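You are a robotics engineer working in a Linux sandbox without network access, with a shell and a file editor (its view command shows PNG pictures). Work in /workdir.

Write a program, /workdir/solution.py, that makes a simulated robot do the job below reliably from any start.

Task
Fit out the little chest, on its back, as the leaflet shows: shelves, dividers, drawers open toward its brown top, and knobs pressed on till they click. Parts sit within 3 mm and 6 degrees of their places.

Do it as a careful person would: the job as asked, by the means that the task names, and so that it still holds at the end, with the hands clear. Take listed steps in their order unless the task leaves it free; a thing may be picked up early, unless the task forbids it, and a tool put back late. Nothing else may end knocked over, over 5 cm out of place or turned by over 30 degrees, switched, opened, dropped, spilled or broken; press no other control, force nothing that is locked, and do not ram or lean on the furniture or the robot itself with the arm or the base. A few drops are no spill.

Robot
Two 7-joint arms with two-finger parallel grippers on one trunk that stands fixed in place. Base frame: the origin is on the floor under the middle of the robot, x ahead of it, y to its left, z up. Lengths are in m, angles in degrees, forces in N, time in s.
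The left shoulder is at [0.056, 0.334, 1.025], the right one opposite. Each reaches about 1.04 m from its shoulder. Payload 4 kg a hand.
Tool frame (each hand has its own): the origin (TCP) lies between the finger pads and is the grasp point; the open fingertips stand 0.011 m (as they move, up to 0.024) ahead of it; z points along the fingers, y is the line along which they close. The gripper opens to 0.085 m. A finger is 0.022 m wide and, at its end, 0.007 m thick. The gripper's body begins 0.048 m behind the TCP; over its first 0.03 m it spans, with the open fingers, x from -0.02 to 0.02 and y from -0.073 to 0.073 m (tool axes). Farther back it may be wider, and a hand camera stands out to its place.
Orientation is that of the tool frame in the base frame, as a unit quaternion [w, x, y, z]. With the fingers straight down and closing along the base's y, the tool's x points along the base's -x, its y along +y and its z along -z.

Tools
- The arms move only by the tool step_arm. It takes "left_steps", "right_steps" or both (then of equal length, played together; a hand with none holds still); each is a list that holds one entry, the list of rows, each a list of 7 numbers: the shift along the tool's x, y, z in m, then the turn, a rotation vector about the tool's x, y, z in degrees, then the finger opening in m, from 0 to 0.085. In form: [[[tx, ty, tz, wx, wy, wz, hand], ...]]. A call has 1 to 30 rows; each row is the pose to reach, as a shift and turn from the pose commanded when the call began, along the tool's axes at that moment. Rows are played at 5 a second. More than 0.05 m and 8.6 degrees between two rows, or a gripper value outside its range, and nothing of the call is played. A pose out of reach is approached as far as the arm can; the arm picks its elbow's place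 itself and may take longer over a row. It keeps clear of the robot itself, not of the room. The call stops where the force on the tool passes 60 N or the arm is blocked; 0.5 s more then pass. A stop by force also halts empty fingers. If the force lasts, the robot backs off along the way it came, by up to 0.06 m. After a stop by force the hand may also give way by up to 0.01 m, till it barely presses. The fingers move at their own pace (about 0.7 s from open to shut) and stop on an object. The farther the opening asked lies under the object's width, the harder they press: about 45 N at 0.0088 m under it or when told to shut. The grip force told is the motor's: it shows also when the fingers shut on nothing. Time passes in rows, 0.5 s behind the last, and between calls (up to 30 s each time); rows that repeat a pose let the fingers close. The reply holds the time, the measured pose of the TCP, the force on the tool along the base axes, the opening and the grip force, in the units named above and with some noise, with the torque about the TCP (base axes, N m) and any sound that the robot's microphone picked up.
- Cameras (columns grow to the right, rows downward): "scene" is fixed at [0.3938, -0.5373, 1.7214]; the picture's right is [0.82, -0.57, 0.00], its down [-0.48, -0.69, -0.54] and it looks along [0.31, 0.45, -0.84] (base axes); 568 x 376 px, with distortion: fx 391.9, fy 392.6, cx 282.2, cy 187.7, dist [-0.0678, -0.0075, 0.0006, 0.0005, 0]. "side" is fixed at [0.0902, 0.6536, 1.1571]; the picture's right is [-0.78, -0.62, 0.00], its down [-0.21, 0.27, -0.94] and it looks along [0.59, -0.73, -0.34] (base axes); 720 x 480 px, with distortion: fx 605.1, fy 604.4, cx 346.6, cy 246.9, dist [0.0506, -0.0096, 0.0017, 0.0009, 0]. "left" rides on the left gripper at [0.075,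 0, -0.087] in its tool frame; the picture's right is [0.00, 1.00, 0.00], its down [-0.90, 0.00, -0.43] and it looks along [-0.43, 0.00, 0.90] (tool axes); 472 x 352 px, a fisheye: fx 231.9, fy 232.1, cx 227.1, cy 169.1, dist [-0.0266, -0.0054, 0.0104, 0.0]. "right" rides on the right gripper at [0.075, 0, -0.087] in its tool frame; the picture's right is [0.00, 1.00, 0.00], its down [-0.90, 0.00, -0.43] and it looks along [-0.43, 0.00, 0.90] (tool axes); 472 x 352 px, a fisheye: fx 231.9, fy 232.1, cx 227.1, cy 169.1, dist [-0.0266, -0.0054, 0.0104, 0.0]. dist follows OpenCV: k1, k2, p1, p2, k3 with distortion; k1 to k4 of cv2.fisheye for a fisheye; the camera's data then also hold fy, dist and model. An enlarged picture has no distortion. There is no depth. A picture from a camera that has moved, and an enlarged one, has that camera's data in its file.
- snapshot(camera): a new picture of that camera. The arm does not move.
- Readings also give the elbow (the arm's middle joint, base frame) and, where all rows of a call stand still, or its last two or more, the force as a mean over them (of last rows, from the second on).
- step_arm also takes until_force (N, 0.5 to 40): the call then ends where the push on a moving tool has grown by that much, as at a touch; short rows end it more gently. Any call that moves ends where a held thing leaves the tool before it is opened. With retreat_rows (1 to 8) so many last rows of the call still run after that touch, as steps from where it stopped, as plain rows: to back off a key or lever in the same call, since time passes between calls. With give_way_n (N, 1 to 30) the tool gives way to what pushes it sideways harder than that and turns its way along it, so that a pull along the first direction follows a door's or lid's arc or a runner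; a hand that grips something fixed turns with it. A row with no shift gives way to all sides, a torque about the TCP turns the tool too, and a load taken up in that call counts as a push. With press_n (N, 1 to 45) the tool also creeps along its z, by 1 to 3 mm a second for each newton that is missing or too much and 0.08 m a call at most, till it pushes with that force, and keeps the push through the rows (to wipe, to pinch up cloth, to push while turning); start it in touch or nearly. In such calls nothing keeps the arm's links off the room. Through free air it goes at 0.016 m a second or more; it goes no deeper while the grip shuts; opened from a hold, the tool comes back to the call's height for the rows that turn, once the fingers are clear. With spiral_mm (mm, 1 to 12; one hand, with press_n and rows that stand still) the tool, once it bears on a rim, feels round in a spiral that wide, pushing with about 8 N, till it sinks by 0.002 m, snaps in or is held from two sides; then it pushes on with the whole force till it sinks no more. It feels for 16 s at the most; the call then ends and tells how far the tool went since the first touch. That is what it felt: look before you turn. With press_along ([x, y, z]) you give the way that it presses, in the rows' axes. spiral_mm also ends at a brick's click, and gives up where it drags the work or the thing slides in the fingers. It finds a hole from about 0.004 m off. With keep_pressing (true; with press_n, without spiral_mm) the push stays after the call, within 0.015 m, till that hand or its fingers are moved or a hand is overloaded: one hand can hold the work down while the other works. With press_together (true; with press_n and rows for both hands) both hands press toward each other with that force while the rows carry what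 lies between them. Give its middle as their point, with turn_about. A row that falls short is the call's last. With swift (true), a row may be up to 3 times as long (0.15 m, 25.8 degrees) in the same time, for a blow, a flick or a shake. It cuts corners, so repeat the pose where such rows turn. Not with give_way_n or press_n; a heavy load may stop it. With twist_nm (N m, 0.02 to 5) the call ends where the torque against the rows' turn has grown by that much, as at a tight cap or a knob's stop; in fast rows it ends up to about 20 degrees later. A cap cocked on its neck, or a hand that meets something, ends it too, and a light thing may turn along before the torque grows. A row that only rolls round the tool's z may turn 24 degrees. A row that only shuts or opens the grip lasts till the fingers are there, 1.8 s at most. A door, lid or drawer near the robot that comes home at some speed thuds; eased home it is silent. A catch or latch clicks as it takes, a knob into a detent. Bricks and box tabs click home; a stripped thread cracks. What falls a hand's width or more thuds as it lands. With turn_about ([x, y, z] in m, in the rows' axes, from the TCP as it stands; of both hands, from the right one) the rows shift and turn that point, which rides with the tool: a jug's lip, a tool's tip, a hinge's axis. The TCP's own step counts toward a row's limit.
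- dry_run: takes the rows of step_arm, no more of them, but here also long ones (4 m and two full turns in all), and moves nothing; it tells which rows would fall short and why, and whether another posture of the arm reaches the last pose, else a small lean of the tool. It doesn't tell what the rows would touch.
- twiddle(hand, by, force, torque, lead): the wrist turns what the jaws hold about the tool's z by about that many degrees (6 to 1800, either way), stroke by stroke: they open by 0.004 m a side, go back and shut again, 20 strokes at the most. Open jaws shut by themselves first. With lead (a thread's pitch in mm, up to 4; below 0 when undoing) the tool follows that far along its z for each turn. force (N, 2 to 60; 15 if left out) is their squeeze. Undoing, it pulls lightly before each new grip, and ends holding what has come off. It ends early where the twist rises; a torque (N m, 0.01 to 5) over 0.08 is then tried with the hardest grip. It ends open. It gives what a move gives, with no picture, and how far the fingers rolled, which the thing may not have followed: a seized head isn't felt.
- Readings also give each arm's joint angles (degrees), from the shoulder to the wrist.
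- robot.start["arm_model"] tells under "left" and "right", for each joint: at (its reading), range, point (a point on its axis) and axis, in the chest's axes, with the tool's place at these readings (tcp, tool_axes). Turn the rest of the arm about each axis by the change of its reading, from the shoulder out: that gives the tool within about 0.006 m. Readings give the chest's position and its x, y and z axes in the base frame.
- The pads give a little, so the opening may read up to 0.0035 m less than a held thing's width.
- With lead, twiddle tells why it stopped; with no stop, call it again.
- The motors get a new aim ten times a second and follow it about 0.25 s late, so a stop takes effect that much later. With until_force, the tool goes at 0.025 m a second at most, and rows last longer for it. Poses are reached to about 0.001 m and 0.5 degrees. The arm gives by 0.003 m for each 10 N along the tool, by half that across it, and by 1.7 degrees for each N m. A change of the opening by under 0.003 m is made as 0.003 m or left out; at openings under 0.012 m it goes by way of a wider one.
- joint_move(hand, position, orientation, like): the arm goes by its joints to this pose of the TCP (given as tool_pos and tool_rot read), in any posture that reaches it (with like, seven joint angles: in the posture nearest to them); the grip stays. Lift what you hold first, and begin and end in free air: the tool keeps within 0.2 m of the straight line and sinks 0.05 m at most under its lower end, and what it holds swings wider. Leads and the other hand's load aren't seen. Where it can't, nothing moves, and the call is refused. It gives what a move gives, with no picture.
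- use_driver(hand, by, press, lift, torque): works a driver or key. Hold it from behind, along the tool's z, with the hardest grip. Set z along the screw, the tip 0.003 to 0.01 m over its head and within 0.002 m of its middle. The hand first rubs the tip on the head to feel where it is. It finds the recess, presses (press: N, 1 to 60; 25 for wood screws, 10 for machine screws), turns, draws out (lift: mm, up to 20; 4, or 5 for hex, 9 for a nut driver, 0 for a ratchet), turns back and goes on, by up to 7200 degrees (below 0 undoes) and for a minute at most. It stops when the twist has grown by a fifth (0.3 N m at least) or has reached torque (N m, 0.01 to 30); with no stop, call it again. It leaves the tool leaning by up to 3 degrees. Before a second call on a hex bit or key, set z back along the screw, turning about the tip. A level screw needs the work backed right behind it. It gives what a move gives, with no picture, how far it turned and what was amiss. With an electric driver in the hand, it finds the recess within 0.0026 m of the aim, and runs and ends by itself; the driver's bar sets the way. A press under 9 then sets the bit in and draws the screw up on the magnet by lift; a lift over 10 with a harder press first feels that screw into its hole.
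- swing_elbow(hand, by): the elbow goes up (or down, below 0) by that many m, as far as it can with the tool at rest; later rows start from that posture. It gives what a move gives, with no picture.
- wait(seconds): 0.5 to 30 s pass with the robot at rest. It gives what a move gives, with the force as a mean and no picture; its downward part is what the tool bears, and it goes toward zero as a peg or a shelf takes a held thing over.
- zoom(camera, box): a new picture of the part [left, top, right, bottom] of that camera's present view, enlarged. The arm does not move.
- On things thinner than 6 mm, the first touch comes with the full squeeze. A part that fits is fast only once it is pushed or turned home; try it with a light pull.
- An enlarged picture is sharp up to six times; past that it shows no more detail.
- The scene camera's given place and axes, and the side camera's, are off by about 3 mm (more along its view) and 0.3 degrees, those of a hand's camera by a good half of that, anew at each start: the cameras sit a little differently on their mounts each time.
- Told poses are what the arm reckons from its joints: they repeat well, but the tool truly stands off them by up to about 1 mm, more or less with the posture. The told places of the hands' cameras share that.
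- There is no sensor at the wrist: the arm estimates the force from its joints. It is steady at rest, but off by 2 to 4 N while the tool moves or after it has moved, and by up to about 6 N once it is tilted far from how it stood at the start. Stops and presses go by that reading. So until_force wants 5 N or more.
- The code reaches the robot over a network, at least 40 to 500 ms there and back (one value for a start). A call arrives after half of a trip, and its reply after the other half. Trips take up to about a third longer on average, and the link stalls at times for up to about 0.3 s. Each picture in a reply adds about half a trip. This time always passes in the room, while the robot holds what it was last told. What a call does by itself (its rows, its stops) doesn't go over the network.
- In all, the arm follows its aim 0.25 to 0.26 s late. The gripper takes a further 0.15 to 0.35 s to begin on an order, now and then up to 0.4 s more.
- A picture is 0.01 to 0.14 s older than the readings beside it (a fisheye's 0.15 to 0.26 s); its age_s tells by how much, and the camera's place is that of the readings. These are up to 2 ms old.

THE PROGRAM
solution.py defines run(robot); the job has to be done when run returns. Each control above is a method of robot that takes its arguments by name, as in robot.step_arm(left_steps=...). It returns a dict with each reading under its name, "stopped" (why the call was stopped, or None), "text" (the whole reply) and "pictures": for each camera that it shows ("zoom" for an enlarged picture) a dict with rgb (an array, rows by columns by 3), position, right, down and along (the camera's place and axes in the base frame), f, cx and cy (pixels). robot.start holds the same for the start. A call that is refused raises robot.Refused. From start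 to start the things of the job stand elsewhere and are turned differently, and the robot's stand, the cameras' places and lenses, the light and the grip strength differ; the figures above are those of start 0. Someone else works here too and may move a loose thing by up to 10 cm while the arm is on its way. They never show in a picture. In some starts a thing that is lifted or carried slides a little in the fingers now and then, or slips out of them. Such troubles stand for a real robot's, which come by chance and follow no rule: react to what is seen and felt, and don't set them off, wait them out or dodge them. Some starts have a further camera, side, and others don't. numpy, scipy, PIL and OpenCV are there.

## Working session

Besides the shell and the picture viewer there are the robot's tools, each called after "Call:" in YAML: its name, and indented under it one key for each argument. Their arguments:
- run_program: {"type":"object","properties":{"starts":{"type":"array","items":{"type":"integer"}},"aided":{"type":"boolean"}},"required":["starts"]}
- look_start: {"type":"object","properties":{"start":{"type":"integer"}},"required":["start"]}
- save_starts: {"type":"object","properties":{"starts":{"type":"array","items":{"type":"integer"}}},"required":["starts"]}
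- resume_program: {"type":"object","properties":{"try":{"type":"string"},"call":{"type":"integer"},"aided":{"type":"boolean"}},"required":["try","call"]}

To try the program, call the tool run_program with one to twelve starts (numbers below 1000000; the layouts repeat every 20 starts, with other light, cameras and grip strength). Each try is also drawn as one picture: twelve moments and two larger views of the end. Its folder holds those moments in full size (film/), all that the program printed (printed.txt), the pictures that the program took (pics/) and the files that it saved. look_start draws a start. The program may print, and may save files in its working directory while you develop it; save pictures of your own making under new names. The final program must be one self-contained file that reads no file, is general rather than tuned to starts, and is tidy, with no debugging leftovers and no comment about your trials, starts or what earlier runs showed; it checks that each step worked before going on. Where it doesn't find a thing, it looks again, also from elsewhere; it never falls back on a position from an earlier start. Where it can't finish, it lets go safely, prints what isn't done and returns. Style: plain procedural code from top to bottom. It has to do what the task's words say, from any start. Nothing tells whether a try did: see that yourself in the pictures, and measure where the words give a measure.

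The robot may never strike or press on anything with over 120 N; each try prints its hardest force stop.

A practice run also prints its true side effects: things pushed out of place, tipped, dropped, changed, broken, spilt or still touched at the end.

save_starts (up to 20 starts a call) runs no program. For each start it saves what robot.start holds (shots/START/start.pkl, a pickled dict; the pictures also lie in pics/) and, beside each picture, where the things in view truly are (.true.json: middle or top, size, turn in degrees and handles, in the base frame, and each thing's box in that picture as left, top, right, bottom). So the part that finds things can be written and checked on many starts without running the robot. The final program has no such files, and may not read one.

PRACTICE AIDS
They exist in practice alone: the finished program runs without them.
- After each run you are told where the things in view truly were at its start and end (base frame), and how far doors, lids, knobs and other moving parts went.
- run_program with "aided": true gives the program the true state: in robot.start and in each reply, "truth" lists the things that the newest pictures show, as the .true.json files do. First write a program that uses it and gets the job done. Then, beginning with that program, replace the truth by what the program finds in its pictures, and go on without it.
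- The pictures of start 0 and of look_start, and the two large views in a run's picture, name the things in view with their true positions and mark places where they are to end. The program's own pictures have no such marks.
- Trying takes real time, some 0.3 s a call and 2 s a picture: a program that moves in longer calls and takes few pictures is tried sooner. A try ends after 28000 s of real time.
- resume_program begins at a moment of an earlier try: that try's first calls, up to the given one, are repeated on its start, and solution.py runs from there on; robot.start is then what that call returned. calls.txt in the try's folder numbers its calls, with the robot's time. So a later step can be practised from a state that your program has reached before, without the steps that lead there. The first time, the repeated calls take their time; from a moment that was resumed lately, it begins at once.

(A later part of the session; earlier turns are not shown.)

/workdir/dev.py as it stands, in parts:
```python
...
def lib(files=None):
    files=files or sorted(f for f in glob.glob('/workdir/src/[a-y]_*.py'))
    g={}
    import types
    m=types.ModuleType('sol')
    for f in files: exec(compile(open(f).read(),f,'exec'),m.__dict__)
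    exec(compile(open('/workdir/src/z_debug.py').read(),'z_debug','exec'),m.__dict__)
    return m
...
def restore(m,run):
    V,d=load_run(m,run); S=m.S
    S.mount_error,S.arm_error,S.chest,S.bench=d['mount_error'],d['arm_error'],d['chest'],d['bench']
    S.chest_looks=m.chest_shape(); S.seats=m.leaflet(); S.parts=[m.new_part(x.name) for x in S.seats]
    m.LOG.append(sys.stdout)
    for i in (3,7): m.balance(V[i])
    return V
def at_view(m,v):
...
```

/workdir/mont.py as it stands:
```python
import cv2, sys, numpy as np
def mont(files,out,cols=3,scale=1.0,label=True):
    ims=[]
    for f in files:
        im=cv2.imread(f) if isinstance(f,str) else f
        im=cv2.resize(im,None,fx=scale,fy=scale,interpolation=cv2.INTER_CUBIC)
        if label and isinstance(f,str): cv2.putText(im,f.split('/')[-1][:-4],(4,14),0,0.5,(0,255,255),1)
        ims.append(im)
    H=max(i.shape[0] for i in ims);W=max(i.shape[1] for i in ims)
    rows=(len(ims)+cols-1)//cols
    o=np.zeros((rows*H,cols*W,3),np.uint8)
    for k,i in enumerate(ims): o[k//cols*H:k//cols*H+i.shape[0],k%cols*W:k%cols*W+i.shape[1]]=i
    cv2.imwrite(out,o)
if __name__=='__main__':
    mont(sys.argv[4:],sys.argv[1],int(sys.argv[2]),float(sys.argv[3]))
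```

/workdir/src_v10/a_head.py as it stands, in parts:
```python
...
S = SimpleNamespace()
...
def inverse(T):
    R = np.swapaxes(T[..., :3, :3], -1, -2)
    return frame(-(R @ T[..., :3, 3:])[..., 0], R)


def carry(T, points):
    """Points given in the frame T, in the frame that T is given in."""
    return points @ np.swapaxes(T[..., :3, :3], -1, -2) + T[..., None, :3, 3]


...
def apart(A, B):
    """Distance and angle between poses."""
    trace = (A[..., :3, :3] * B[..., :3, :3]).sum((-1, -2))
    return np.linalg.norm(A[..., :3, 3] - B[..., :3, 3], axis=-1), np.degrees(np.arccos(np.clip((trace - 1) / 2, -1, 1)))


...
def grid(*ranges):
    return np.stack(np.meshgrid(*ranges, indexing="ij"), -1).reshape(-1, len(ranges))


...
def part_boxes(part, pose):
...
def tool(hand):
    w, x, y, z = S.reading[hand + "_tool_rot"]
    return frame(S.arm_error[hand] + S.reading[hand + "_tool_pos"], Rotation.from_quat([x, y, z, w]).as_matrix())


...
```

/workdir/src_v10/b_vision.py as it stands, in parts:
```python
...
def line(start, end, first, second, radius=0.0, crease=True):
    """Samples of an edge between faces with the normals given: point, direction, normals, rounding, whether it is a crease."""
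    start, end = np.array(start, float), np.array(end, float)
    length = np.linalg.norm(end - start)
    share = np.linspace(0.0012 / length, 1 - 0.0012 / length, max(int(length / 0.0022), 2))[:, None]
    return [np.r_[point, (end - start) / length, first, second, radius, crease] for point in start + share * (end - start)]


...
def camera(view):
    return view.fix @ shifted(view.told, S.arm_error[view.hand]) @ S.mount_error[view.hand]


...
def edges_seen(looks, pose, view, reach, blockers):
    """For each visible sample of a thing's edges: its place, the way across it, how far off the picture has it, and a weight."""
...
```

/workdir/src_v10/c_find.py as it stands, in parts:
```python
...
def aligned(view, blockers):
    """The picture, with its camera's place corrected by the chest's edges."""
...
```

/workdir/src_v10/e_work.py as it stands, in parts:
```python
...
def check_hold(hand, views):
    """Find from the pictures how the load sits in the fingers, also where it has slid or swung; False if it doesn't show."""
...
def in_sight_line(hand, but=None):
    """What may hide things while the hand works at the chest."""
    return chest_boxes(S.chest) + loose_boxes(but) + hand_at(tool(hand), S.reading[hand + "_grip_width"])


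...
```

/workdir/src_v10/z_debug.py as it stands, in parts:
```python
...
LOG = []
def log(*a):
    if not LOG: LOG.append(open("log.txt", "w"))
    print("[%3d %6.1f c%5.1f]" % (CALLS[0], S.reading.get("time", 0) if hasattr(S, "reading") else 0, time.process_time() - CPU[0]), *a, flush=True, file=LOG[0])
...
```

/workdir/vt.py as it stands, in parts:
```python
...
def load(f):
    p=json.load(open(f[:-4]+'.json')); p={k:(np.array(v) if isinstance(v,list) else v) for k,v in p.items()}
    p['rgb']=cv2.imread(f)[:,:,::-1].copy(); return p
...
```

```bash
cd /workdir && python3 dev.py 011_start40 74 75 76 77 78 79
```

```text
(no output)
```

View /workdir/v/a.png

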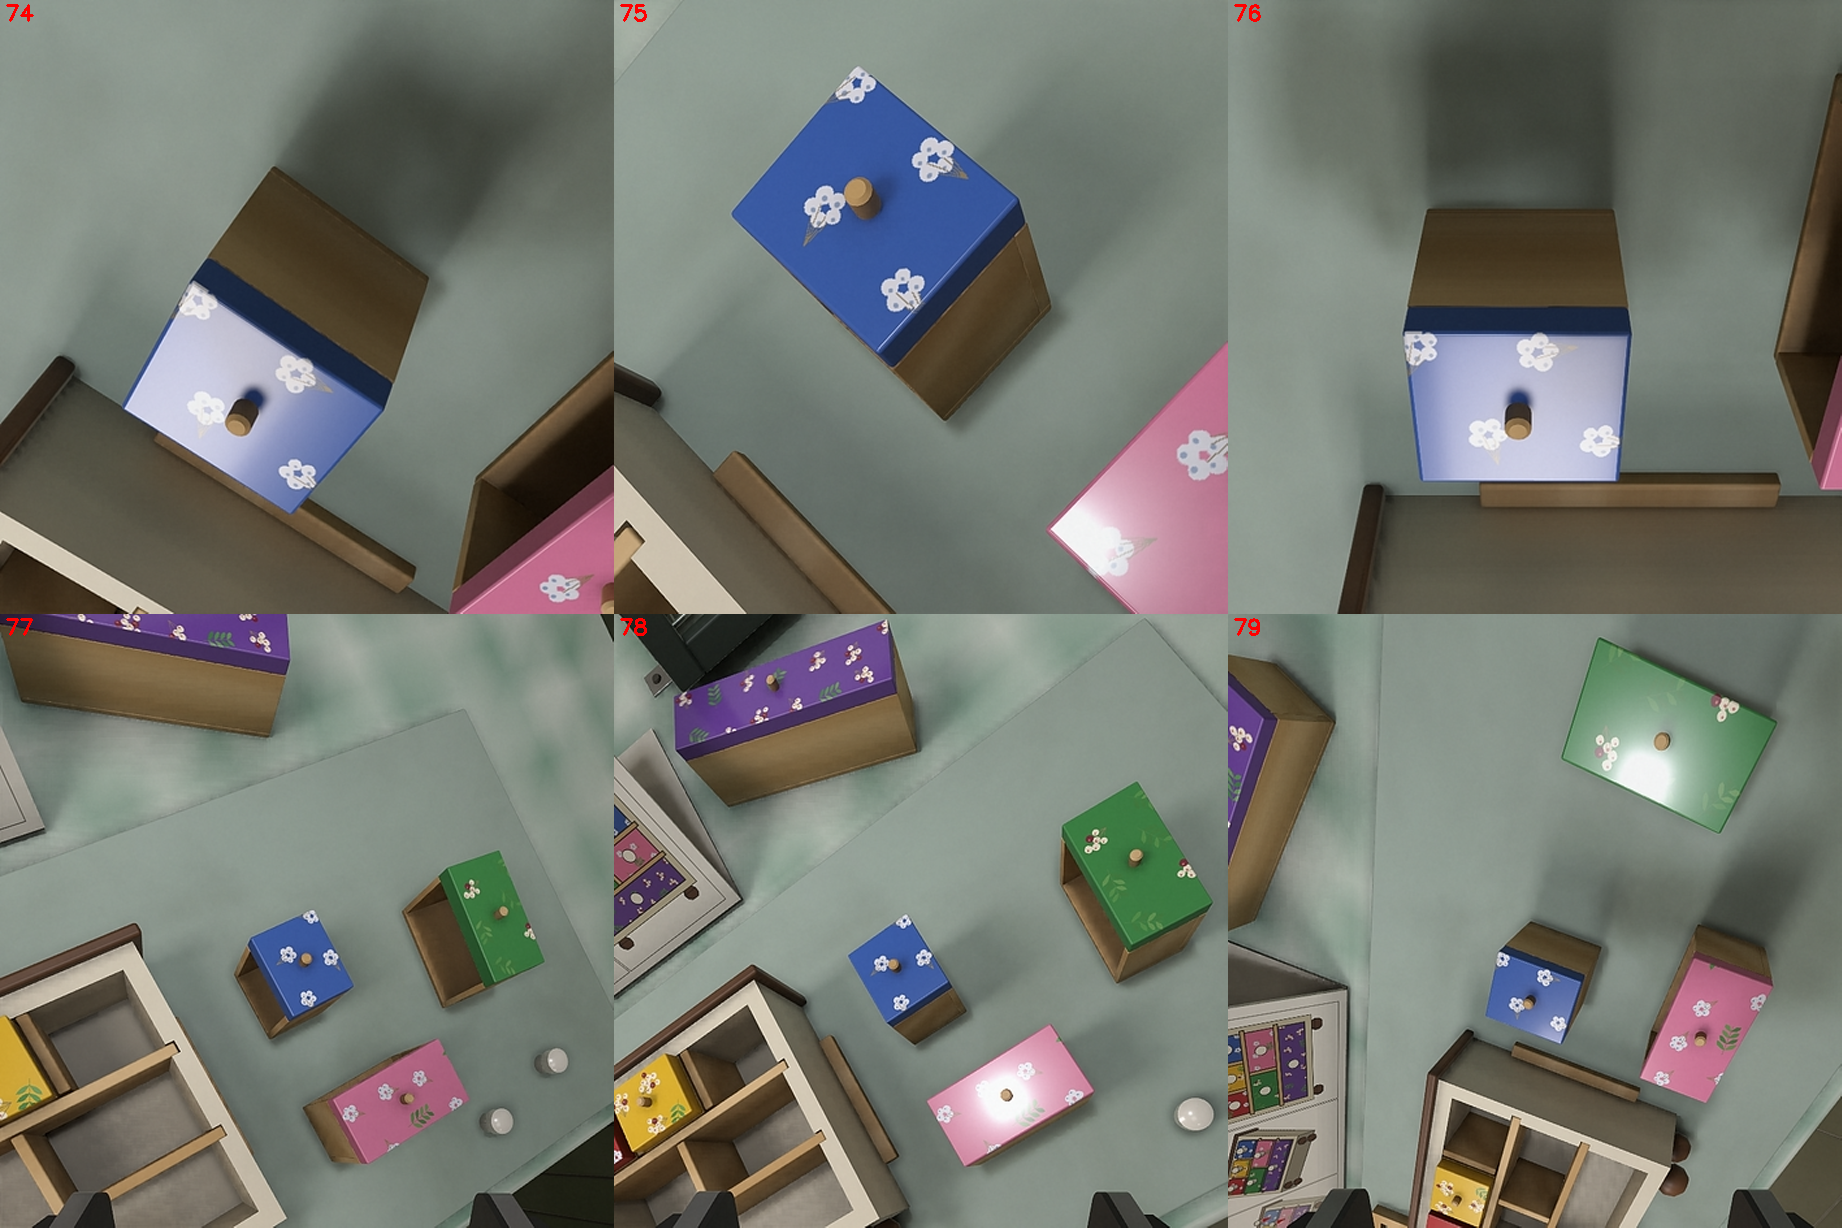

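```bash
cd /workdir && cat > sl.py <<'E'
import sys,re
run,a,b=sys.argv[1],int(sys.argv[2]),int(sys.argv[3]); W=int(sys.argv[4]) if len(sys.argv)>4 else 200
import os
for l in open(f'/workdir/runs/{run}/log.txt'):
    m=re.match(r'\[ *(\d+) +([\d.]+) c *([\d.]+)\] (.*)',l)
    if m and a<=int(m.group(1))<=b:
        s=m.group(4).strip()
        if s.startswith('. ') and not s.startswith('. view') and not os.environ.get('M'): continue
        s=re.sub(r' M \[.*?\]','',s); s=re.sub(r' q \[.*?\] ey\S+','',s); s=re.sub(r' +',' ',s)
        print(m.group(1),s[:W])
E
M=1 python3 sl.py 011_start43 405 411 330; echo; python3 sl.py 011_start44 424 436;  echo; python3 sl.py 011_start42 188 206
```

```text
405 . r n2 [ 0.533 -0.048 0.899] err [-0. 0.1 -0. ] 0.4 F [-0.7, 0.2, 1.3] w17.9
406 . view 114 right f565
406 chest right backing 0.80 (0.12 0.02 -0.06 | -0.00 -0.00 -0.00)
407 . view 115 left f982
407 chest left backing 0.81 (0.13 0.10 0.42 | 0.01 -0.01 -0.01)
407 hold knob backing 0.76 (-2.52 -1.35 0.73 | -0.00 0.61 -0.00)
407 host purple backing 0.83 [1. 0.6 0.1]
408 . r n8 [ 0.533 -0.05 0.876] err [ 0. -0.3 0.2] 0.4 F [1.2, 1.3, 0.6] w17.9 T
408 peck [0. 0. 0.] reached [ 0.05 0.28 0.19 0.07 0.29 -0.22]
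409 . r n10 [ 0.534 -0.05 0.873] err [ 0.5 -0.1 10. ] 0.7 F [1.0, 0.0, 1.0] w17.9 T {'until_force': 16} ['heard: snap', "stopped in row 10 (right hand): the force on the tool changed by as much as was asked; the commanded pose now lies on the row's line, as far along as the tool got"]
410 . r n1 [ 0.534 -0.049 0.873] err [0.1 0.1 0. ] 0.0 F [1.5, 0.4, 0.4] w25.3 T
411 . r n6 [ 0.534 -0.049 0.908] err [0.6 0.5 0.1] 0.0 F [0.0, 0.8, -1.0] w25.3

426 . view 120 left f557
426 chest left backing 0.91 (-0.16 0.36 -0.25 | -0.00 0.00 -0.06)
427 . view 121 right f980
427 chest right backing 0.94 (-0.30 -0.41 0.56 | 0.01 0.01 -0.07)
427 hold knob backing 0.82 (-1.07 -0.44 1.72 | -0.00 1.14 -0.00)
427 host green backing 0.83 [ 0. -0.2 0.2]
428 peck [0. 0. 0.] reached [-0.5 -0.2 3.46 0.02 0.21 0.17]
429 peck [ 0.51 0.13 -0.04] reached [0.19 0.07 4.36 0.05 0.1 0.06]
430 peck [ 0.62 -0.62 0.16] reached [0.07 0.01 4.36 0.02 0.21 0.06]
431 peck [ 0.66 -0.8 -0.39] reached [ 0.77 -1.32 4.45 0.05 0.1 -0.42]
432 peck [-0.99 0.69 -0.05] reached [-0.89 0.95 4.46 0.05 0.1 0.06]
433 peck [ 1.22 0.65 -0.06] reached [ 1.22 0.9 4.46 0.05 0.1 -0.05]
434 peck [-0.99 -1.03 -0.43] reached [-1.57 -1.22 0.05 -0.03 -0.05 -0.56]

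193 . view 54 right f649
193 chest right backing 0.92 (0.02 -0.81 -0.63 | 0.01 0.00 0.05)
194 . view 55 left f924
194 chest left backing 0.91 (0.06 -0.07 0.09 | -0.02 0.00 -0.03)
194 hold red backing 0.76 (1.14 1.03 0.20 | -0.16 -0.34 0.04)
195 peck [0. 0. 0.] reached [-0.13 0.41 2.26 0.08 0.05 -0.11]
196 peck [ 0.06 -0.61 -0.06] reached [ 0.36 -0.29 2.26 0.08 0.05 -0.11]
197 peck [-0.3 -0.82 -0.12] reached [-0.44 -0.79 1.76 0.08 0.05 -0.11]
198 peck [0.88 0.52 0.09] reached [ 0.77 0.71 4.16 0.08 0.05 -0.11]
199 peck [-1.27 0.42 0.02] reached [-1.49 0.66 3.75 -0. -0.03 -0.09]
200 peck [ 0.32 -1.15 -0.02] reached [ 0.96 -0.69 2.46 0.08 0.05 -0.11]
201 peck [-0.91 0.04 -0.08] reached [-0.93 0.41 2.26 0.08 0.05 -0.11]
202 peck [-0.29 -1.13 -0.05] reached [-0.14 -0.29 2.16 0.08 0.05 -0.11]
203 peck [-0.2 -1.35 0.02] reached [ 0.26 -0.69 2.46 0.08 0.05 -0.11]
204 peck [0.05 1.32 0.05] reached [-0.38 1.26 4.15 -0. -0.03 -0.09]
```

```bash
cd /workdir && M=1 python3 sl.py 011_start42 190 216 130 | grep -v "chest\|view"; python3 dev.py 011_start42 54 55 56 57
```

```text
190 . r n3 [ 0.664 -0.205 0.957] err [-1.2 -0.6 -0.3] 0.1 F [-2.2, 1.0, -0.8] w41.5
191 . r n0 [0.679 0.099 0.957] err [-0. 0.1 -0.5] 0.2 F [-1.1, -0.2, -0.5] w41.5 {'joint': 1}
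192 . r n2 [0.679 0.099 0.915] err [-0.2 -0. -2.2] 0.2 F [-2.0, -0.2, -1.6] w41.5
194 hold red backing 0.76 (1.14 1.03 0.20 | -0.16 -0.34 0.04)
195 . r n8 [0.679 0.1 0.896] err [0.4 0.1 2.3] 0.1 F [-0.5, -0.6, -0.9] w41.5 T
195 peck [0. 0. 0.] reached [-0.13 0.41 2.26 0.08 0.05 -0.11]
196 . r n6 [0.678 0.099 0.896] err [ 0.3 -0.3 2.3] 0.1 F [-1.1, 0.4, 1.7] w41.5 T
196 peck [ 0.06 -0.61 -0.06] reached [ 0.36 -0.29 2.26 0.08 0.05 -0.11]
197 . r n6 [0.677 0.1 0.896] err [-0. 0.1 1.8] 0.1 F [-0.6, 0.7, 1.3] w41.5 T
197 peck [-0.3 -0.82 -0.12] reached [-0.44 -0.79 1.76 0.08 0.05 -0.11]
198 . r n6 [0.679 0.099 0.898] err [0.1 0.1 4.2] 0.2 F [-1.6, -0.3, 4.0] w41.5 T
198 peck [0.88 0.52 0.09] reached [ 0.77 0.71 4.16 0.08 0.05 -0.11]
199 . r n6 [0.679 0.101 0.898] err [0.2 0.2 3.8] 0.1 F [-1.7, -2.0, -0.3] w41.5 T
199 peck [-1.27 0.42 0.02] reached [-1.49 0.66 3.75 -0. -0.03 -0.09]
200 . r n6 [0.678 0.098 0.896] err [ 0.4 -0.7 2.5] 0.1 F [-0.5, 0.3, -0.1] w41.5 T
200 peck [ 0.32 -1.15 -0.02] reached [ 0.96 -0.69 2.46 0.08 0.05 -0.11]
201 . r n6 [0.679 0.1 0.896] err [ 0.3 -0. 2.3] 0.1 F [-2.0, 0.5, 0.5] w41.5 T
201 peck [-0.91 0.04 -0.08] reached [-0.93 0.41 2.26 0.08 0.05 -0.11]
202 . r n6 [0.678 0.1 0.896] err [ 0.8 -0.2 2.2] 0.1 F [1.2, 1.2, 0.9] w41.5 T
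202 peck [-0.29 -1.13 -0.05] reached [-0.14 -0.29 2.16 0.08 0.05 -0.11]
203 . r n6 [0.678 0.099 0.896] err [ 0.6 -0.5 2.5] 0.2 F [0.3, -1.0, 0.7] w41.5 T
203 peck [-0.2 -1.35 0.02] reached [ 0.26 -0.69 2.46 0.08 0.05 -0.11]
204 . r n6 [0.68 0.1 0.898] err [-0.1 0.4 4.2] 0.1 F [-2.9, 0.6, 2.7] w41.5 T
204 peck [0.05 1.32 0.05] reached [-0.38 1.26 4.15 -0. -0.03 -0.09]
205 . r n4 [0.68 0.099 0.916] err [ 0. -0.3 2.7] 0.2 F [-2.1, 0.9, -0.1] w41.5
206 . r n1 [0.68 0.099 0.931] err [ 0.5 -0.3 -0.4] 0.0 F [-0.6, 0.7, 0.0] w41.5
207 . r n0 [0.678 0.101 0.931] err [-0.2 0.5 0.5] 0.1 F [-0.3, 0.2, -1.5] w41.5 {'joint': 1}
208 . r n2 [0.679 0.1 0.918] err [0.2 0.2 0.6] 0.1 F [-0.9, 0.3, -0.1] w41.5
210 hold red backing 0.68 (0.25 0.03 -1.49 | -0.02 -0.30 0.13)
211 . r n8 [0.679 0.1 0.895] err [ 0.2 0.2 -0.6] 0.2 F [-0.1, -0.6, 1.4] w41.5 T
211 peck [0. 0. 0.] reached [-0.07 0.19 -0.66 0.05 -0.24 0.04]
212 . r n3 [0.678 0.1 0.886] err [-0.3 0.2 -0.6] 0.2 F [-0.6, -0.1, 1.3] w41.5 T {'until_force': 12}
214 hold red backing 0.79 (0.01 0.45 1.01 | -0.05 -0.28 0.01)
214 inside (-0.15 -0.05 37.96 | -0.00 -0.51 0.04)
215 . r n7 [0.678 0.1 0.858] err [-0.2 -0.1 -0.4] 0.1 F [-0.7, -0.9, 0.6] w41.5 T {'until_force': 12}
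216 . r n1 [0.678 0.1 0.858] err [-0.3 -0.1 0.1] 0.1 F [-0.8, -0.5, 1.1] w48.7 T
```

```bash
cd /workdir && cat > kbias.py <<'E'
from dev import *
import os,re
m=lib(); m.LOG[:]=[open(os.devnull,'w')]
rows=[]
for run in sorted(os.listdir('runs')):
    if not run.startswith(sys.argv[1]): continue
    V=restore(m,run); S=m.S; m.LOG[:]=[open(os.devnull,'w')]
    L=open(f'runs/{run}/log.txt').read()
    for a,b in zip(V,V[1:]):
        hand=a.hand; l=a.load[hand]
        if l and S.parts[l[0]].kind=='knob' and b.hand!=hand and b.load[hand] and np.allclose(b.load[hand][1],l[1]):
            at_view(m,a); load=S.load[hand]
            bl=m.in_sight_line(hand)+m.part_boxes(load.part,m.tool(hand)@load.hold)
            views=[m.aligned(v,bl) for v in (a,b)]
            h0=load.hold.copy(); m.check_hold(hand,views)
            d=(load.hold[:3,3]-h0[:3,3])*1000
            T=views[0].fix@m.tool(hand)
            n=[len(m.edges_seen(load.part.looks,T@load.hold,v,.0006,m.in_sight_line(hand)).points) for v in views]
            seg=L[L.index(f'. view {b.n} '):]; seg=seg[:seg.index('. view',10)] if '. view' in seg[10:] else seg
            P=re.findall(r'reached \[(.*?)\]',seg)
            last=np.array(P[-1].split(),float)[:2] if P else np.zeros(2)
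            off=load.hold[:3,:3]@np.r_[last,0]
            print(run[-2:],a.n,hand[0],'corr',np.round(d,1),'tilt %.1f'%m.apart(h0,load.hold)[1],'n',n,'pecks',len(P),'z1',P[0].split()[2] if P else '', 'last',np.round(off,1))
            for v in views: v.maps.clear()
E
python3 kbias.py 011
```

```text
40 327 r corr [ 0.7  0.4 -1.2] tilt 0.7 n [54, 0] pecks 1 z1 0.22 last [ 0.1  0.  -0. ]
40 333 r corr [-1.9  0.5  0.2] tilt 1.2 n [54, 11] pecks 1 z1 -0.3 last [ 0.6 -0.1  0.1]
40 339 l corr [ 0.2 -0.2 -0.2] tilt 1.0 n [54, 9] pecks 1 z1 0.02 last [0.5 0.7 0.1]
40 345 l corr [-0.1 -0.4  0.6] tilt 0.9 n [53, 9] pecks 1 z1 -0.32 last [-0.3 -0.3 -0. ]
40 351 l corr [-0.4 -0.3  0.4] tilt 0.6 n [52, 8] pecks 1 z1 -0.11 last [0.  0.3 0. ]
40 357 l corr [ 0.2 -0.5 -1.2] tilt 0.9 n [53, 0] pecks 2 z1 2.35 last [-0.6 -0.2 -0.2]
41 137 r corr [ 0.5  1.9 -1.7] tilt 1.3 n [43, 0] pecks 5 z1 5.12 last [ 1.9  0.2 -0. ]
41 143 r corr [ 0.   1.9 -1.7] tilt 1.4 n [42, 0] pecks 1 z1 0.18 last [-0.1  0.5 -0. ]
41 149 r corr [1.9 1.6 0.5] tilt 2.0 n [45, 3] pecks 1 z1 -0.15 last [ 0.8 -0.   0.1]
41 155 l corr [ 0.7 -0.2 -0.3] tilt 1.2 n [57, 14] pecks 1 z1 -0.01 last [ 0.2 -0.1  0.1]
41 161 l corr [-0.2  0.1  0.1] tilt 1.2 n [54, 7] pecks 1 z1 -0.07 last [ 0.5 -0.1  0.1]
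41 167 l corr [-0.3  0.1  0.3] tilt 1.2 n [55, 9] pecks 1 z1 -0.44 last [ 0.2 -0.   0.1]
42 113 r corr [ 1.   1.  -2.2] tilt 1.5 n [55, 0] pecks 4 z1 4.36 last [ 1.1  0.9 -0. ]
42 119 r corr [-0.2  0.9  1.2] tilt 0.8 n [54, 9] pecks 1 z1 -0.2 last [-0.1 -0.1  0. ]
42 125 l corr [-0.7  0.4  0.4] tilt 1.5 n [61, 16] pecks 1 z1 0. last [-0.4  0.3  0. ]
42 131 l corr [-0.6  0.3  0.9] tilt 1.5 n [60, 13] pecks 1 z1 0.11 last [-0.6 -0.2  0. ]
42 137 l corr [-0.4  0.3  1.1] tilt 1.4 n [62, 13] pecks 1 z1 -0.24 last [ 0.   0.3 -0. ]
42 143 l corr [ 0.1  0.3 -0.4] tilt 0.9 n [59, 18] pecks 1 z1 0.33 last [-0.1  0.  -0. ]
43 114 r corr [ 2.4 -1.4 -1.1] tilt 0.6 n [46, 0] pecks 1 z1 0.19 last [-0.   0.3  0. ]
43 120 r corr [ 1.7 -1.4 -0.7] tilt 1.0 n [46, 0] pecks 1 z1 0.17 last [-0.4  0.1  0. ]
43 128 l corr [-0.5  0.   0.9] tilt 1.5 n [59, 13] pecks 1 z1 -0.29 last [ 0.2  0.2 -0. ]
43 134 l corr [-0.1  0.2  0. ] tilt 0.9 n [57, 7] pecks 1 z1 -0.8 last [ 0.1 -0.  -0. ]
43 140 l corr [-0.6  0.   0.4] tilt 0.9 n [57, 10] pecks 1 z1 -0.26 last [0.1 0.1 0. ]
43 146 r corr [-1.6 -1.8  1.3] tilt 2.1 n [46, 32] pecks 1 z1 -0.26 last [ 0.2 -0.1 -0. ]
44 108 r corr [ 0.9 -0.  -1. ] tilt 1.2 n [57, 0] pecks 1 z1 -0.18 last [ 0.1  0.1 -0. ]
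44 114 r corr [-0.8 -0.2  0.9] tilt 1.0 n [56, 11] pecks 1 z1 -0.01 last [-0.5  0.4 -0.1]
44 120 l corr [ 1.1 -0.4 -1.7] tilt 1.1 n [57, 0] pecks 7 z1 3.46 last [ 1.6 -1.2 -0. ]
44 126 l corr [-0.4 -0.5  0.5] tilt 0.9 n [57, 9] pecks 1 z1 -0.23 last [-0.1 -0.  -0. ]
44 132 l corr [ 0.3 -0.2  0.1] tilt 1.0 n [57, 6] pecks 1 z1 -0.31 last [0.3 0.1 0. ]
44 138 l corr [ 0.5 -0.3 -1. ] tilt 1.1 n [58, 0] pecks 8 z1 2.67 last [1.4 0.3 0.4]
47 139 r corr [-0.6  1.1  0.8] tilt 0.8 n [47, 7] pecks 1 z1 0.42 last [-0.3 -0.1 -0. ]
47 145 r corr [-1.   2.   0.7] tilt 1.4 n [47, 7] pecks 1 z1 0.19 last [0.  0.3 0. ]
47 151 l corr [ 0.2 -0.1  0.1] tilt 1.5 n [59, 9] pecks 1 z1 -0.17 last [-0.2  0.2  0. ]
47 157 l corr [ 0.1 -0.   0.4] tilt 1.2 n [58, 10] pecks 1 z1 0.12 last [ 0.3 -0.   0. ]
47 163 l corr [ 1.6 -0.4 -1.1] tilt 1.3 n [53, 0] pecks 1 z1 -0.31 last [ 0.4 -0.4  0. ]
47 169 l corr [3.1 0.1 0.8] tilt 1.9 n [55, 9] pecks 1 z1 0.24 last [ 0.1 -0.1  0. ]
50 125 r corr [-0.3 -0.1  0.4] tilt 1.0 n [57, 11] pecks 1 z1 -0.23 last [-0.6 -0.   0. ]
50 131 r corr [-0.2  0.1  0.3] tilt 1.0 n [55, 7] pecks 1 z1 -0.14 last [-0.   0.5  0. ]
50 137 l corr [-1.8 -0.1  0.8] tilt 1.4 n [61, 25] pecks 1 z1 -0.5 last [ 0.  -0.3 -0. ]
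50 143 l corr [-0.5 -0.4  0.6] tilt 1.4 n [59, 14] pecks 1 z1 -0.05 last [-0.1 -0.2  0. ]
50 149 l corr [-0.5  0.   0.8] tilt 1.5 n [57, 13] pecks 1 z1 1.05 last [ 0.2  0.1 -0. ]
50 155 l corr [-0.5 -0.1  0.3] tilt 1.2 n [65, 8] pecks 1 z1 -0.28 last [0.6 0.2 0.1]
52 114 r corr [-1.   0.8  0.3] tilt 0.9 n [51, 9] pecks 1 z1 0.97 last [ 0.3 -0.1  0. ]
52 120 l corr [-0.4 -0.1  0.6] tilt 1.6 n [59, 7] pecks 1 z1 1.05 last [ 0.3  0.2 -0. ]
52 126 l corr [-0.5  0.   1.3] tilt 1.2 n [59, 13] pecks 1 z1 0.15 last [-0.1  0.3  0. ]
52 132 l corr [-0.7  0.1  1.1] tilt 1.5 n [59, 15] pecks 1 z1 -0.1 last [ 0.1  0.  -0. ]
52 138 l corr [ 1.1 -0.  -1.5] tilt 1.1 n [58, 0] pecks 1 z1 -0.06 last [ 0.3 -0.2 -0. ]
52 159 r corr [-1.2  1.   0.5] tilt 0.6 n [51, 13] pecks 1 z1 -0.05 last [-0.4 -0.2  0. ]
54 112 r corr [-0.9  0.8 -0.1] tilt 0.7 n [56, 9] pecks 1 z1 -0.19 last [ 0.1 -0.3 -0. ]
54 118 r corr [-0.5  0.9  0.4] tilt 1.1 n [55, 11] pecks 1 z1 0.86 last [ 0.2 -0.3  0. ]
54 124 l corr [-0.3 -0.1  0.9] tilt 1.1 n [55, 13] pecks 1 z1 -0.09 last [ 0.3 -0.3 -0. ]
54 130 l corr [-0.5  0.2 -0.1] tilt 1.1 n [59, 11] pecks 1 z1 -0.04 last [ 0.2 -0.1 -0. ]
54 136 l corr [-0.1  0.1  0.2] tilt 0.8 n [57, 16] pecks 1 z1 0.19 last [ 0.2 -0.1 -0. ]
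54 146 l corr [-0.9  0.  -0.1] tilt 0.2 n [54, 29] pecks 1 z1 -0.3 last [-0.2 -0.3 -0. ]
55 286 r corr [ 1.2 -0.1 -0.1] tilt 0.6 n [57, 7] pecks 1 z1 -0.6 last [ 0.1 -0.  -0. ]
55 292 r corr [ 1.2 -0.4 -1.3] tilt 0.6 n [58, 0] pecks 1 z1 -0.12 last [ 0.1 -0.1 -0. ]
55 298 l corr [-0.6  0.6  0.7] tilt 1.0 n [55, 11] pecks 1 z1 1.13 last [-0.1 -0.  -0. ]
55 304 l corr [0.7 0.7 0.4] tilt 1.2 n [55, 8] pecks 1 z1 -0.26 last [-0.5  0.2 -0.1]
55 310 l corr [-0.4  0.6 -2. ] tilt 1.1 n [53, 9] pecks 1 z1 -0.37 last [-0.   0.2 -0. ]
55 316 l corr [ 0.8  0.7 -0.3] tilt 0.9 n [51, 0] pecks 1 z1 -0.19 last [-0.  0. -0.]
57 225 r corr [-0.5 -1.   1.6] tilt 0.9 n [52, 14] pecks 1 z1 -0.49 last [-0.1 -0.   0. ]
57 231 r corr [-0.5 -1.   0.8] tilt 0.8 n [51, 13] pecks 1 z1 -0.55 last [-0.   0.2 -0. ]
57 237 l corr [ 0.2 -0.3  0.5] tilt 1.1 n [59, 11] pecks 1 z1 1.02 last [ 0.3 -0.   0. ]
57 243 l corr [-0.1 -0.3  0.3] tilt 1.2 n [57, 19] pecks 1 z1 -0.22 last [ 0.4 -0.  -0. ]
57 249 l corr [-0.5 -0.2  2.2] tilt 0.8 n [57, 17] pecks 1 z1 0.37 last [-0.1  0.  -0. ]
57 255 l corr [ 0.6  0.2 -0. ] tilt 1.0 n [59, 7] pecks 1 z1 -0.15 last [0.3 0.2 0.1]
```

```bash
cd /workdir && python3 sl.py 011_start47 236 312 190 | grep -v "chest\|view"; grep -n "\. view" runs/011_start47/log.txt | sed -n '60,80p' | awk '{print $1,$2,$(NF-2),$(NF-1)}' | tr '\n' ';'
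```

```text
237 hold yellow backing 0.73 (-1.03 -0.32 -13.99 | 0.08 0.58 0.06)
238 peck [0. 0. 0.] reached [ 0.38 0.15 -0.05 0.11 -0.01 0.11]
241 hold yellow backing 0.77 (0.13 -0.09 0.34 | 0.03 0.29 -0.01)
241 inside (0.21 -0.18 37.99 | -0.02 0.27 0.07)
243 LOST yellow [0.728 0.1 0.802]
254 hunt 0.100 [0.728, 0.1, 0.802] True yellow [729.4 98.7 812.1] [ 1.6 -0.8 -90.4] [(0.37, 0.16), (0.36, 0.15), (0.36, 0.1), (0.35, 0.08), (0.35, 0.04), (0.38, 0.07)]
265 hunt 0.015 [0.729, 0.099, 0.812] True yellow [728.6 98.9 812.6] [-0.2 0.9 89.6] [(0.26, 0.04), (0.26, -0.09), (0.25, -0.07), (0.8, 0.81), (0.8, 0.74), (0.8, 0.75)]
265 JOB yellow left cost 0 w6 tilt 24,25 STAGE [629.5 419.3 800.2] [ 0. 0. -90.]
269 take yellow backing 0.63 moved (-3.63 0.99 4.62 | -2.42 1.91 -1.25) flat False
284 hunt 0.015 [0.729, 0.099, 0.813] True yellow [728.8 99.1 812.4] [-0.6 0.1 89.6] [(0.43, 0.14), (0.37, 0.11), (0.39, 0.13), (0.32, 0.09), (0.28, -0.04), (0.26, -0.03)]
284 JOB yellow left cost 0 w6 tilt 25,25 STAGE [629.5 419.3 800.2] [ 0. 0. -90.]
288 take yellow backing 0.64 moved (-3.82 1.48 4.40 | -1.66 2.70 -1.39) flat False
303 hunt 0.015 [0.729, 0.099, 0.812] True yellow [726.7 99.3 812. ] [ -0.5 -0.8 -90.2] [(0.35, 0.07), (0.33, 0.04), (0.33, 0.03), (0.66, 0.64), (0.66, 0.63), (0.66, 0.63)]
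307 best yellow [0.79 0.42]
307 seated? yellow (-0.56 -0.17 0.55 | 0.47 -0.32 -0.09)
307 DONE yellow
310 inspect blue [709.6 -63.7 793.7] [-0.4 1.8 89.4] [(0.35, 0.23), (0.18, 0.15), (0.21, 0.28), (0.56, 0.54), (0.56, 0.46), (0.56, 0.45)]
317:[201 379.0 59 left;324:[204 384.9 60 left;332:[210 398.8 61 left;338:[213 401.7 62 left;352:[224 419.8 63 left;359:[228 431.7 64 left;368:[236 450.3 65 left;370:[237 450.3 66 right;376:[240 457.3 67 left;378:[241 457.3 68 right;388:[248 469.6 69 left;392:[251 473.8 70 left;396:[254 478.5 71 left;401:[257 494.0 72 left;405:[260 499.2 73 left;411:[265 508.5 74 left;418:[269 539.8 75 left;428:[278 554.4 76 left;432:[281 558.7 77 left;436:[284 563.1 78 left;443:[288 583.5 79 left;
```

```bash
cd /workdir && python3 sl.py 011_start51 146 215 170 | grep -v chest | awk '/view/{printf "%s:v%s ",$1,$4; next}{print}'; python3 dev.py 011_start51 43 44 45 46 47 48
```

```text
146:v43 146 inspect divider [689.3 287.8 795.6] [-0.5 -0.1 0.2] [(0.6, 1.21), (0.84, 1.4), (0.48, 1.19), (0.84, 1.4), (0.47, 0.86), (0.5, 0.84)]
146 JOB divider left cost 0 w6 tilt 16,16 seat [729.2 23.1 803.3] [-0. -0. 0.1]
150:v44 150 take divider backing 0.84 moved (-0.41 -1.83 2.13 | 0.46 0.10 0.26) flat True
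156 LOST divider [0.69 0.286 0.801]
161:v45 164:v46 167:v47 167 hunt 0.100 [0.69, 0.286, 0.801] True divider [688.1 262.7 783.9] [-89.6 -6.5 -89.4] [(0.47, 1.07), (0.35, 0.95), (0.49, 1.06), (0.57, 1.0), (0.57, 1.0), (0.57, 1.02)]
170:v48 173:v49 176:v50 176 hunt 0.015 [0.688, 0.263, 0.784] True divider None [(0.34, 1.16), (0.31, 1.05), (0.38, 1.2), (0.46, 1.23), (0.45, 1.23), (0.4, 1.11)]
179:v51 182:v52 185:v53 185 hunt 0.200 [0.69, 0.286, 0.801] True divider [688.3 223.3 782.9] [85.8 2.8 90.5] [(0.49, 1.17), (0.57, 1.19), (0.58, 1.25), (0.61, 1.23), (0.57, 1.21), (0.59, 1.23)]
188:v54 191:v55 194:v56 194 hunt 0.015 [0.688, 0.223, 0.783] True divider [687.8 263.7 782.8] [-89.8 -5.7 90.6] [(0.33, 1.08), (0.41, 1.0), (0.3, 1.07), (0.55, 1.03), (0.43, 1.18), (0.4, 1.19)]
194 JOB divider right cost 0 w42 tilt 45,45 STAGE [ 710.1 -329. 797.8] [ 0. 0. -150.]
200:v57 200 take divider backing 0.63 moved (1.91 1.41 -0.23 | 4.13 0.72 5.29) flat False
211:v58 214:v59 
```

View /workdir/v/a.png

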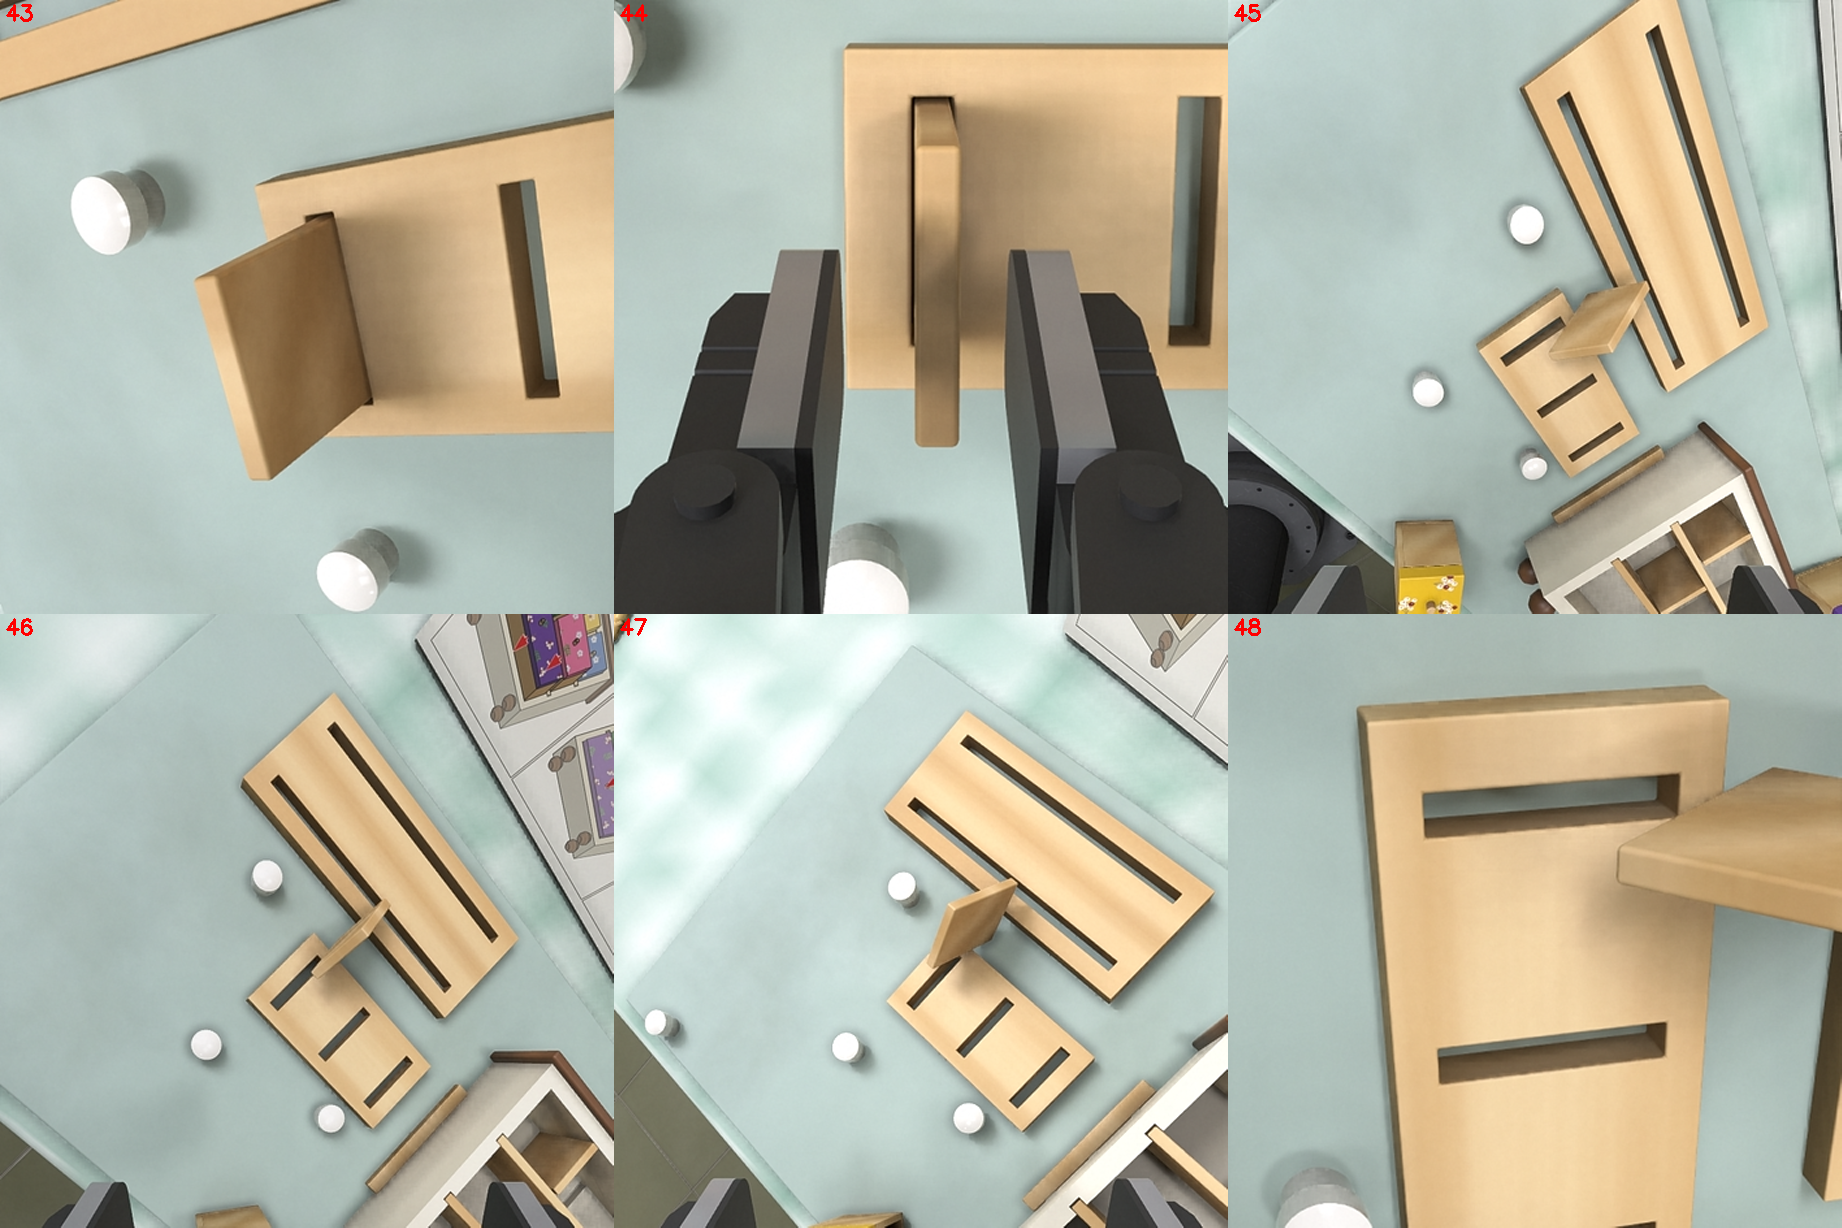

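```bash
cd /workdir && cat > rack.py <<'E'
from dev import *
import os
m=lib(); V=restore(m,'011_start51'); S=m.S; m.LOG[:]=[open(os.devnull,'w')]
at_view(m,V[45])
z=S.bench[2,3]+m.MAT_Z+.010
xs=np.arange(.64,.88,.00025); ys=np.arange(.15,.42,.00025)
P=m.grid(xs,ys,[z])
ims=[]
for i in (45,46,47):
    v=V[i]; loc=m.carry(m.inverse(m.camera(v)),P); px=np.float32(loc[:,:2]/loc[:,2:]*v.f+v.centre).reshape(len(xs),len(ys),2)
    ims.append(cv2.remap(v.rgb[:,:,::-1],px[...,0],px[...,1],cv2.INTER_CUBIC))
im=np.uint8(np.mean(ims,0))
for x in np.arange(.64,.88,.02): r=int(round((x-.64)/.00025)); cv2.line(im,(0,r),(12,r),(0,0,255)); cv2.putText(im,'%.2f'%x,(14,r+5),0,.4,(0,0,255))
for y in np.arange(.16,.42,.02): r=int(round((y-.15)/.00025)); cv2.line(im,(r,0),(r,12),(0,0,255)); cv2.putText(im,'%.2f'%y,(r-14,26),0,.4,(0,0,255))
cv2.imwrite('v/a.png',im)
print([ (np.round(T[:3,3],4)) for T,h in S.racks], np.round(S.chest[:3,3],4))
E
python3 rack.py
```

```text
[array([0.7639, 0.2956, 0.775 ]), array([0.821 , 0.2953, 0.7613]), array([0.6889, 0.2865, 0.7738]), array([0.6884, 0.2416, 0.774 ]), array([0.6886, 0.1966, 0.774 ])] [0.6801 0.051  0.8313]
```

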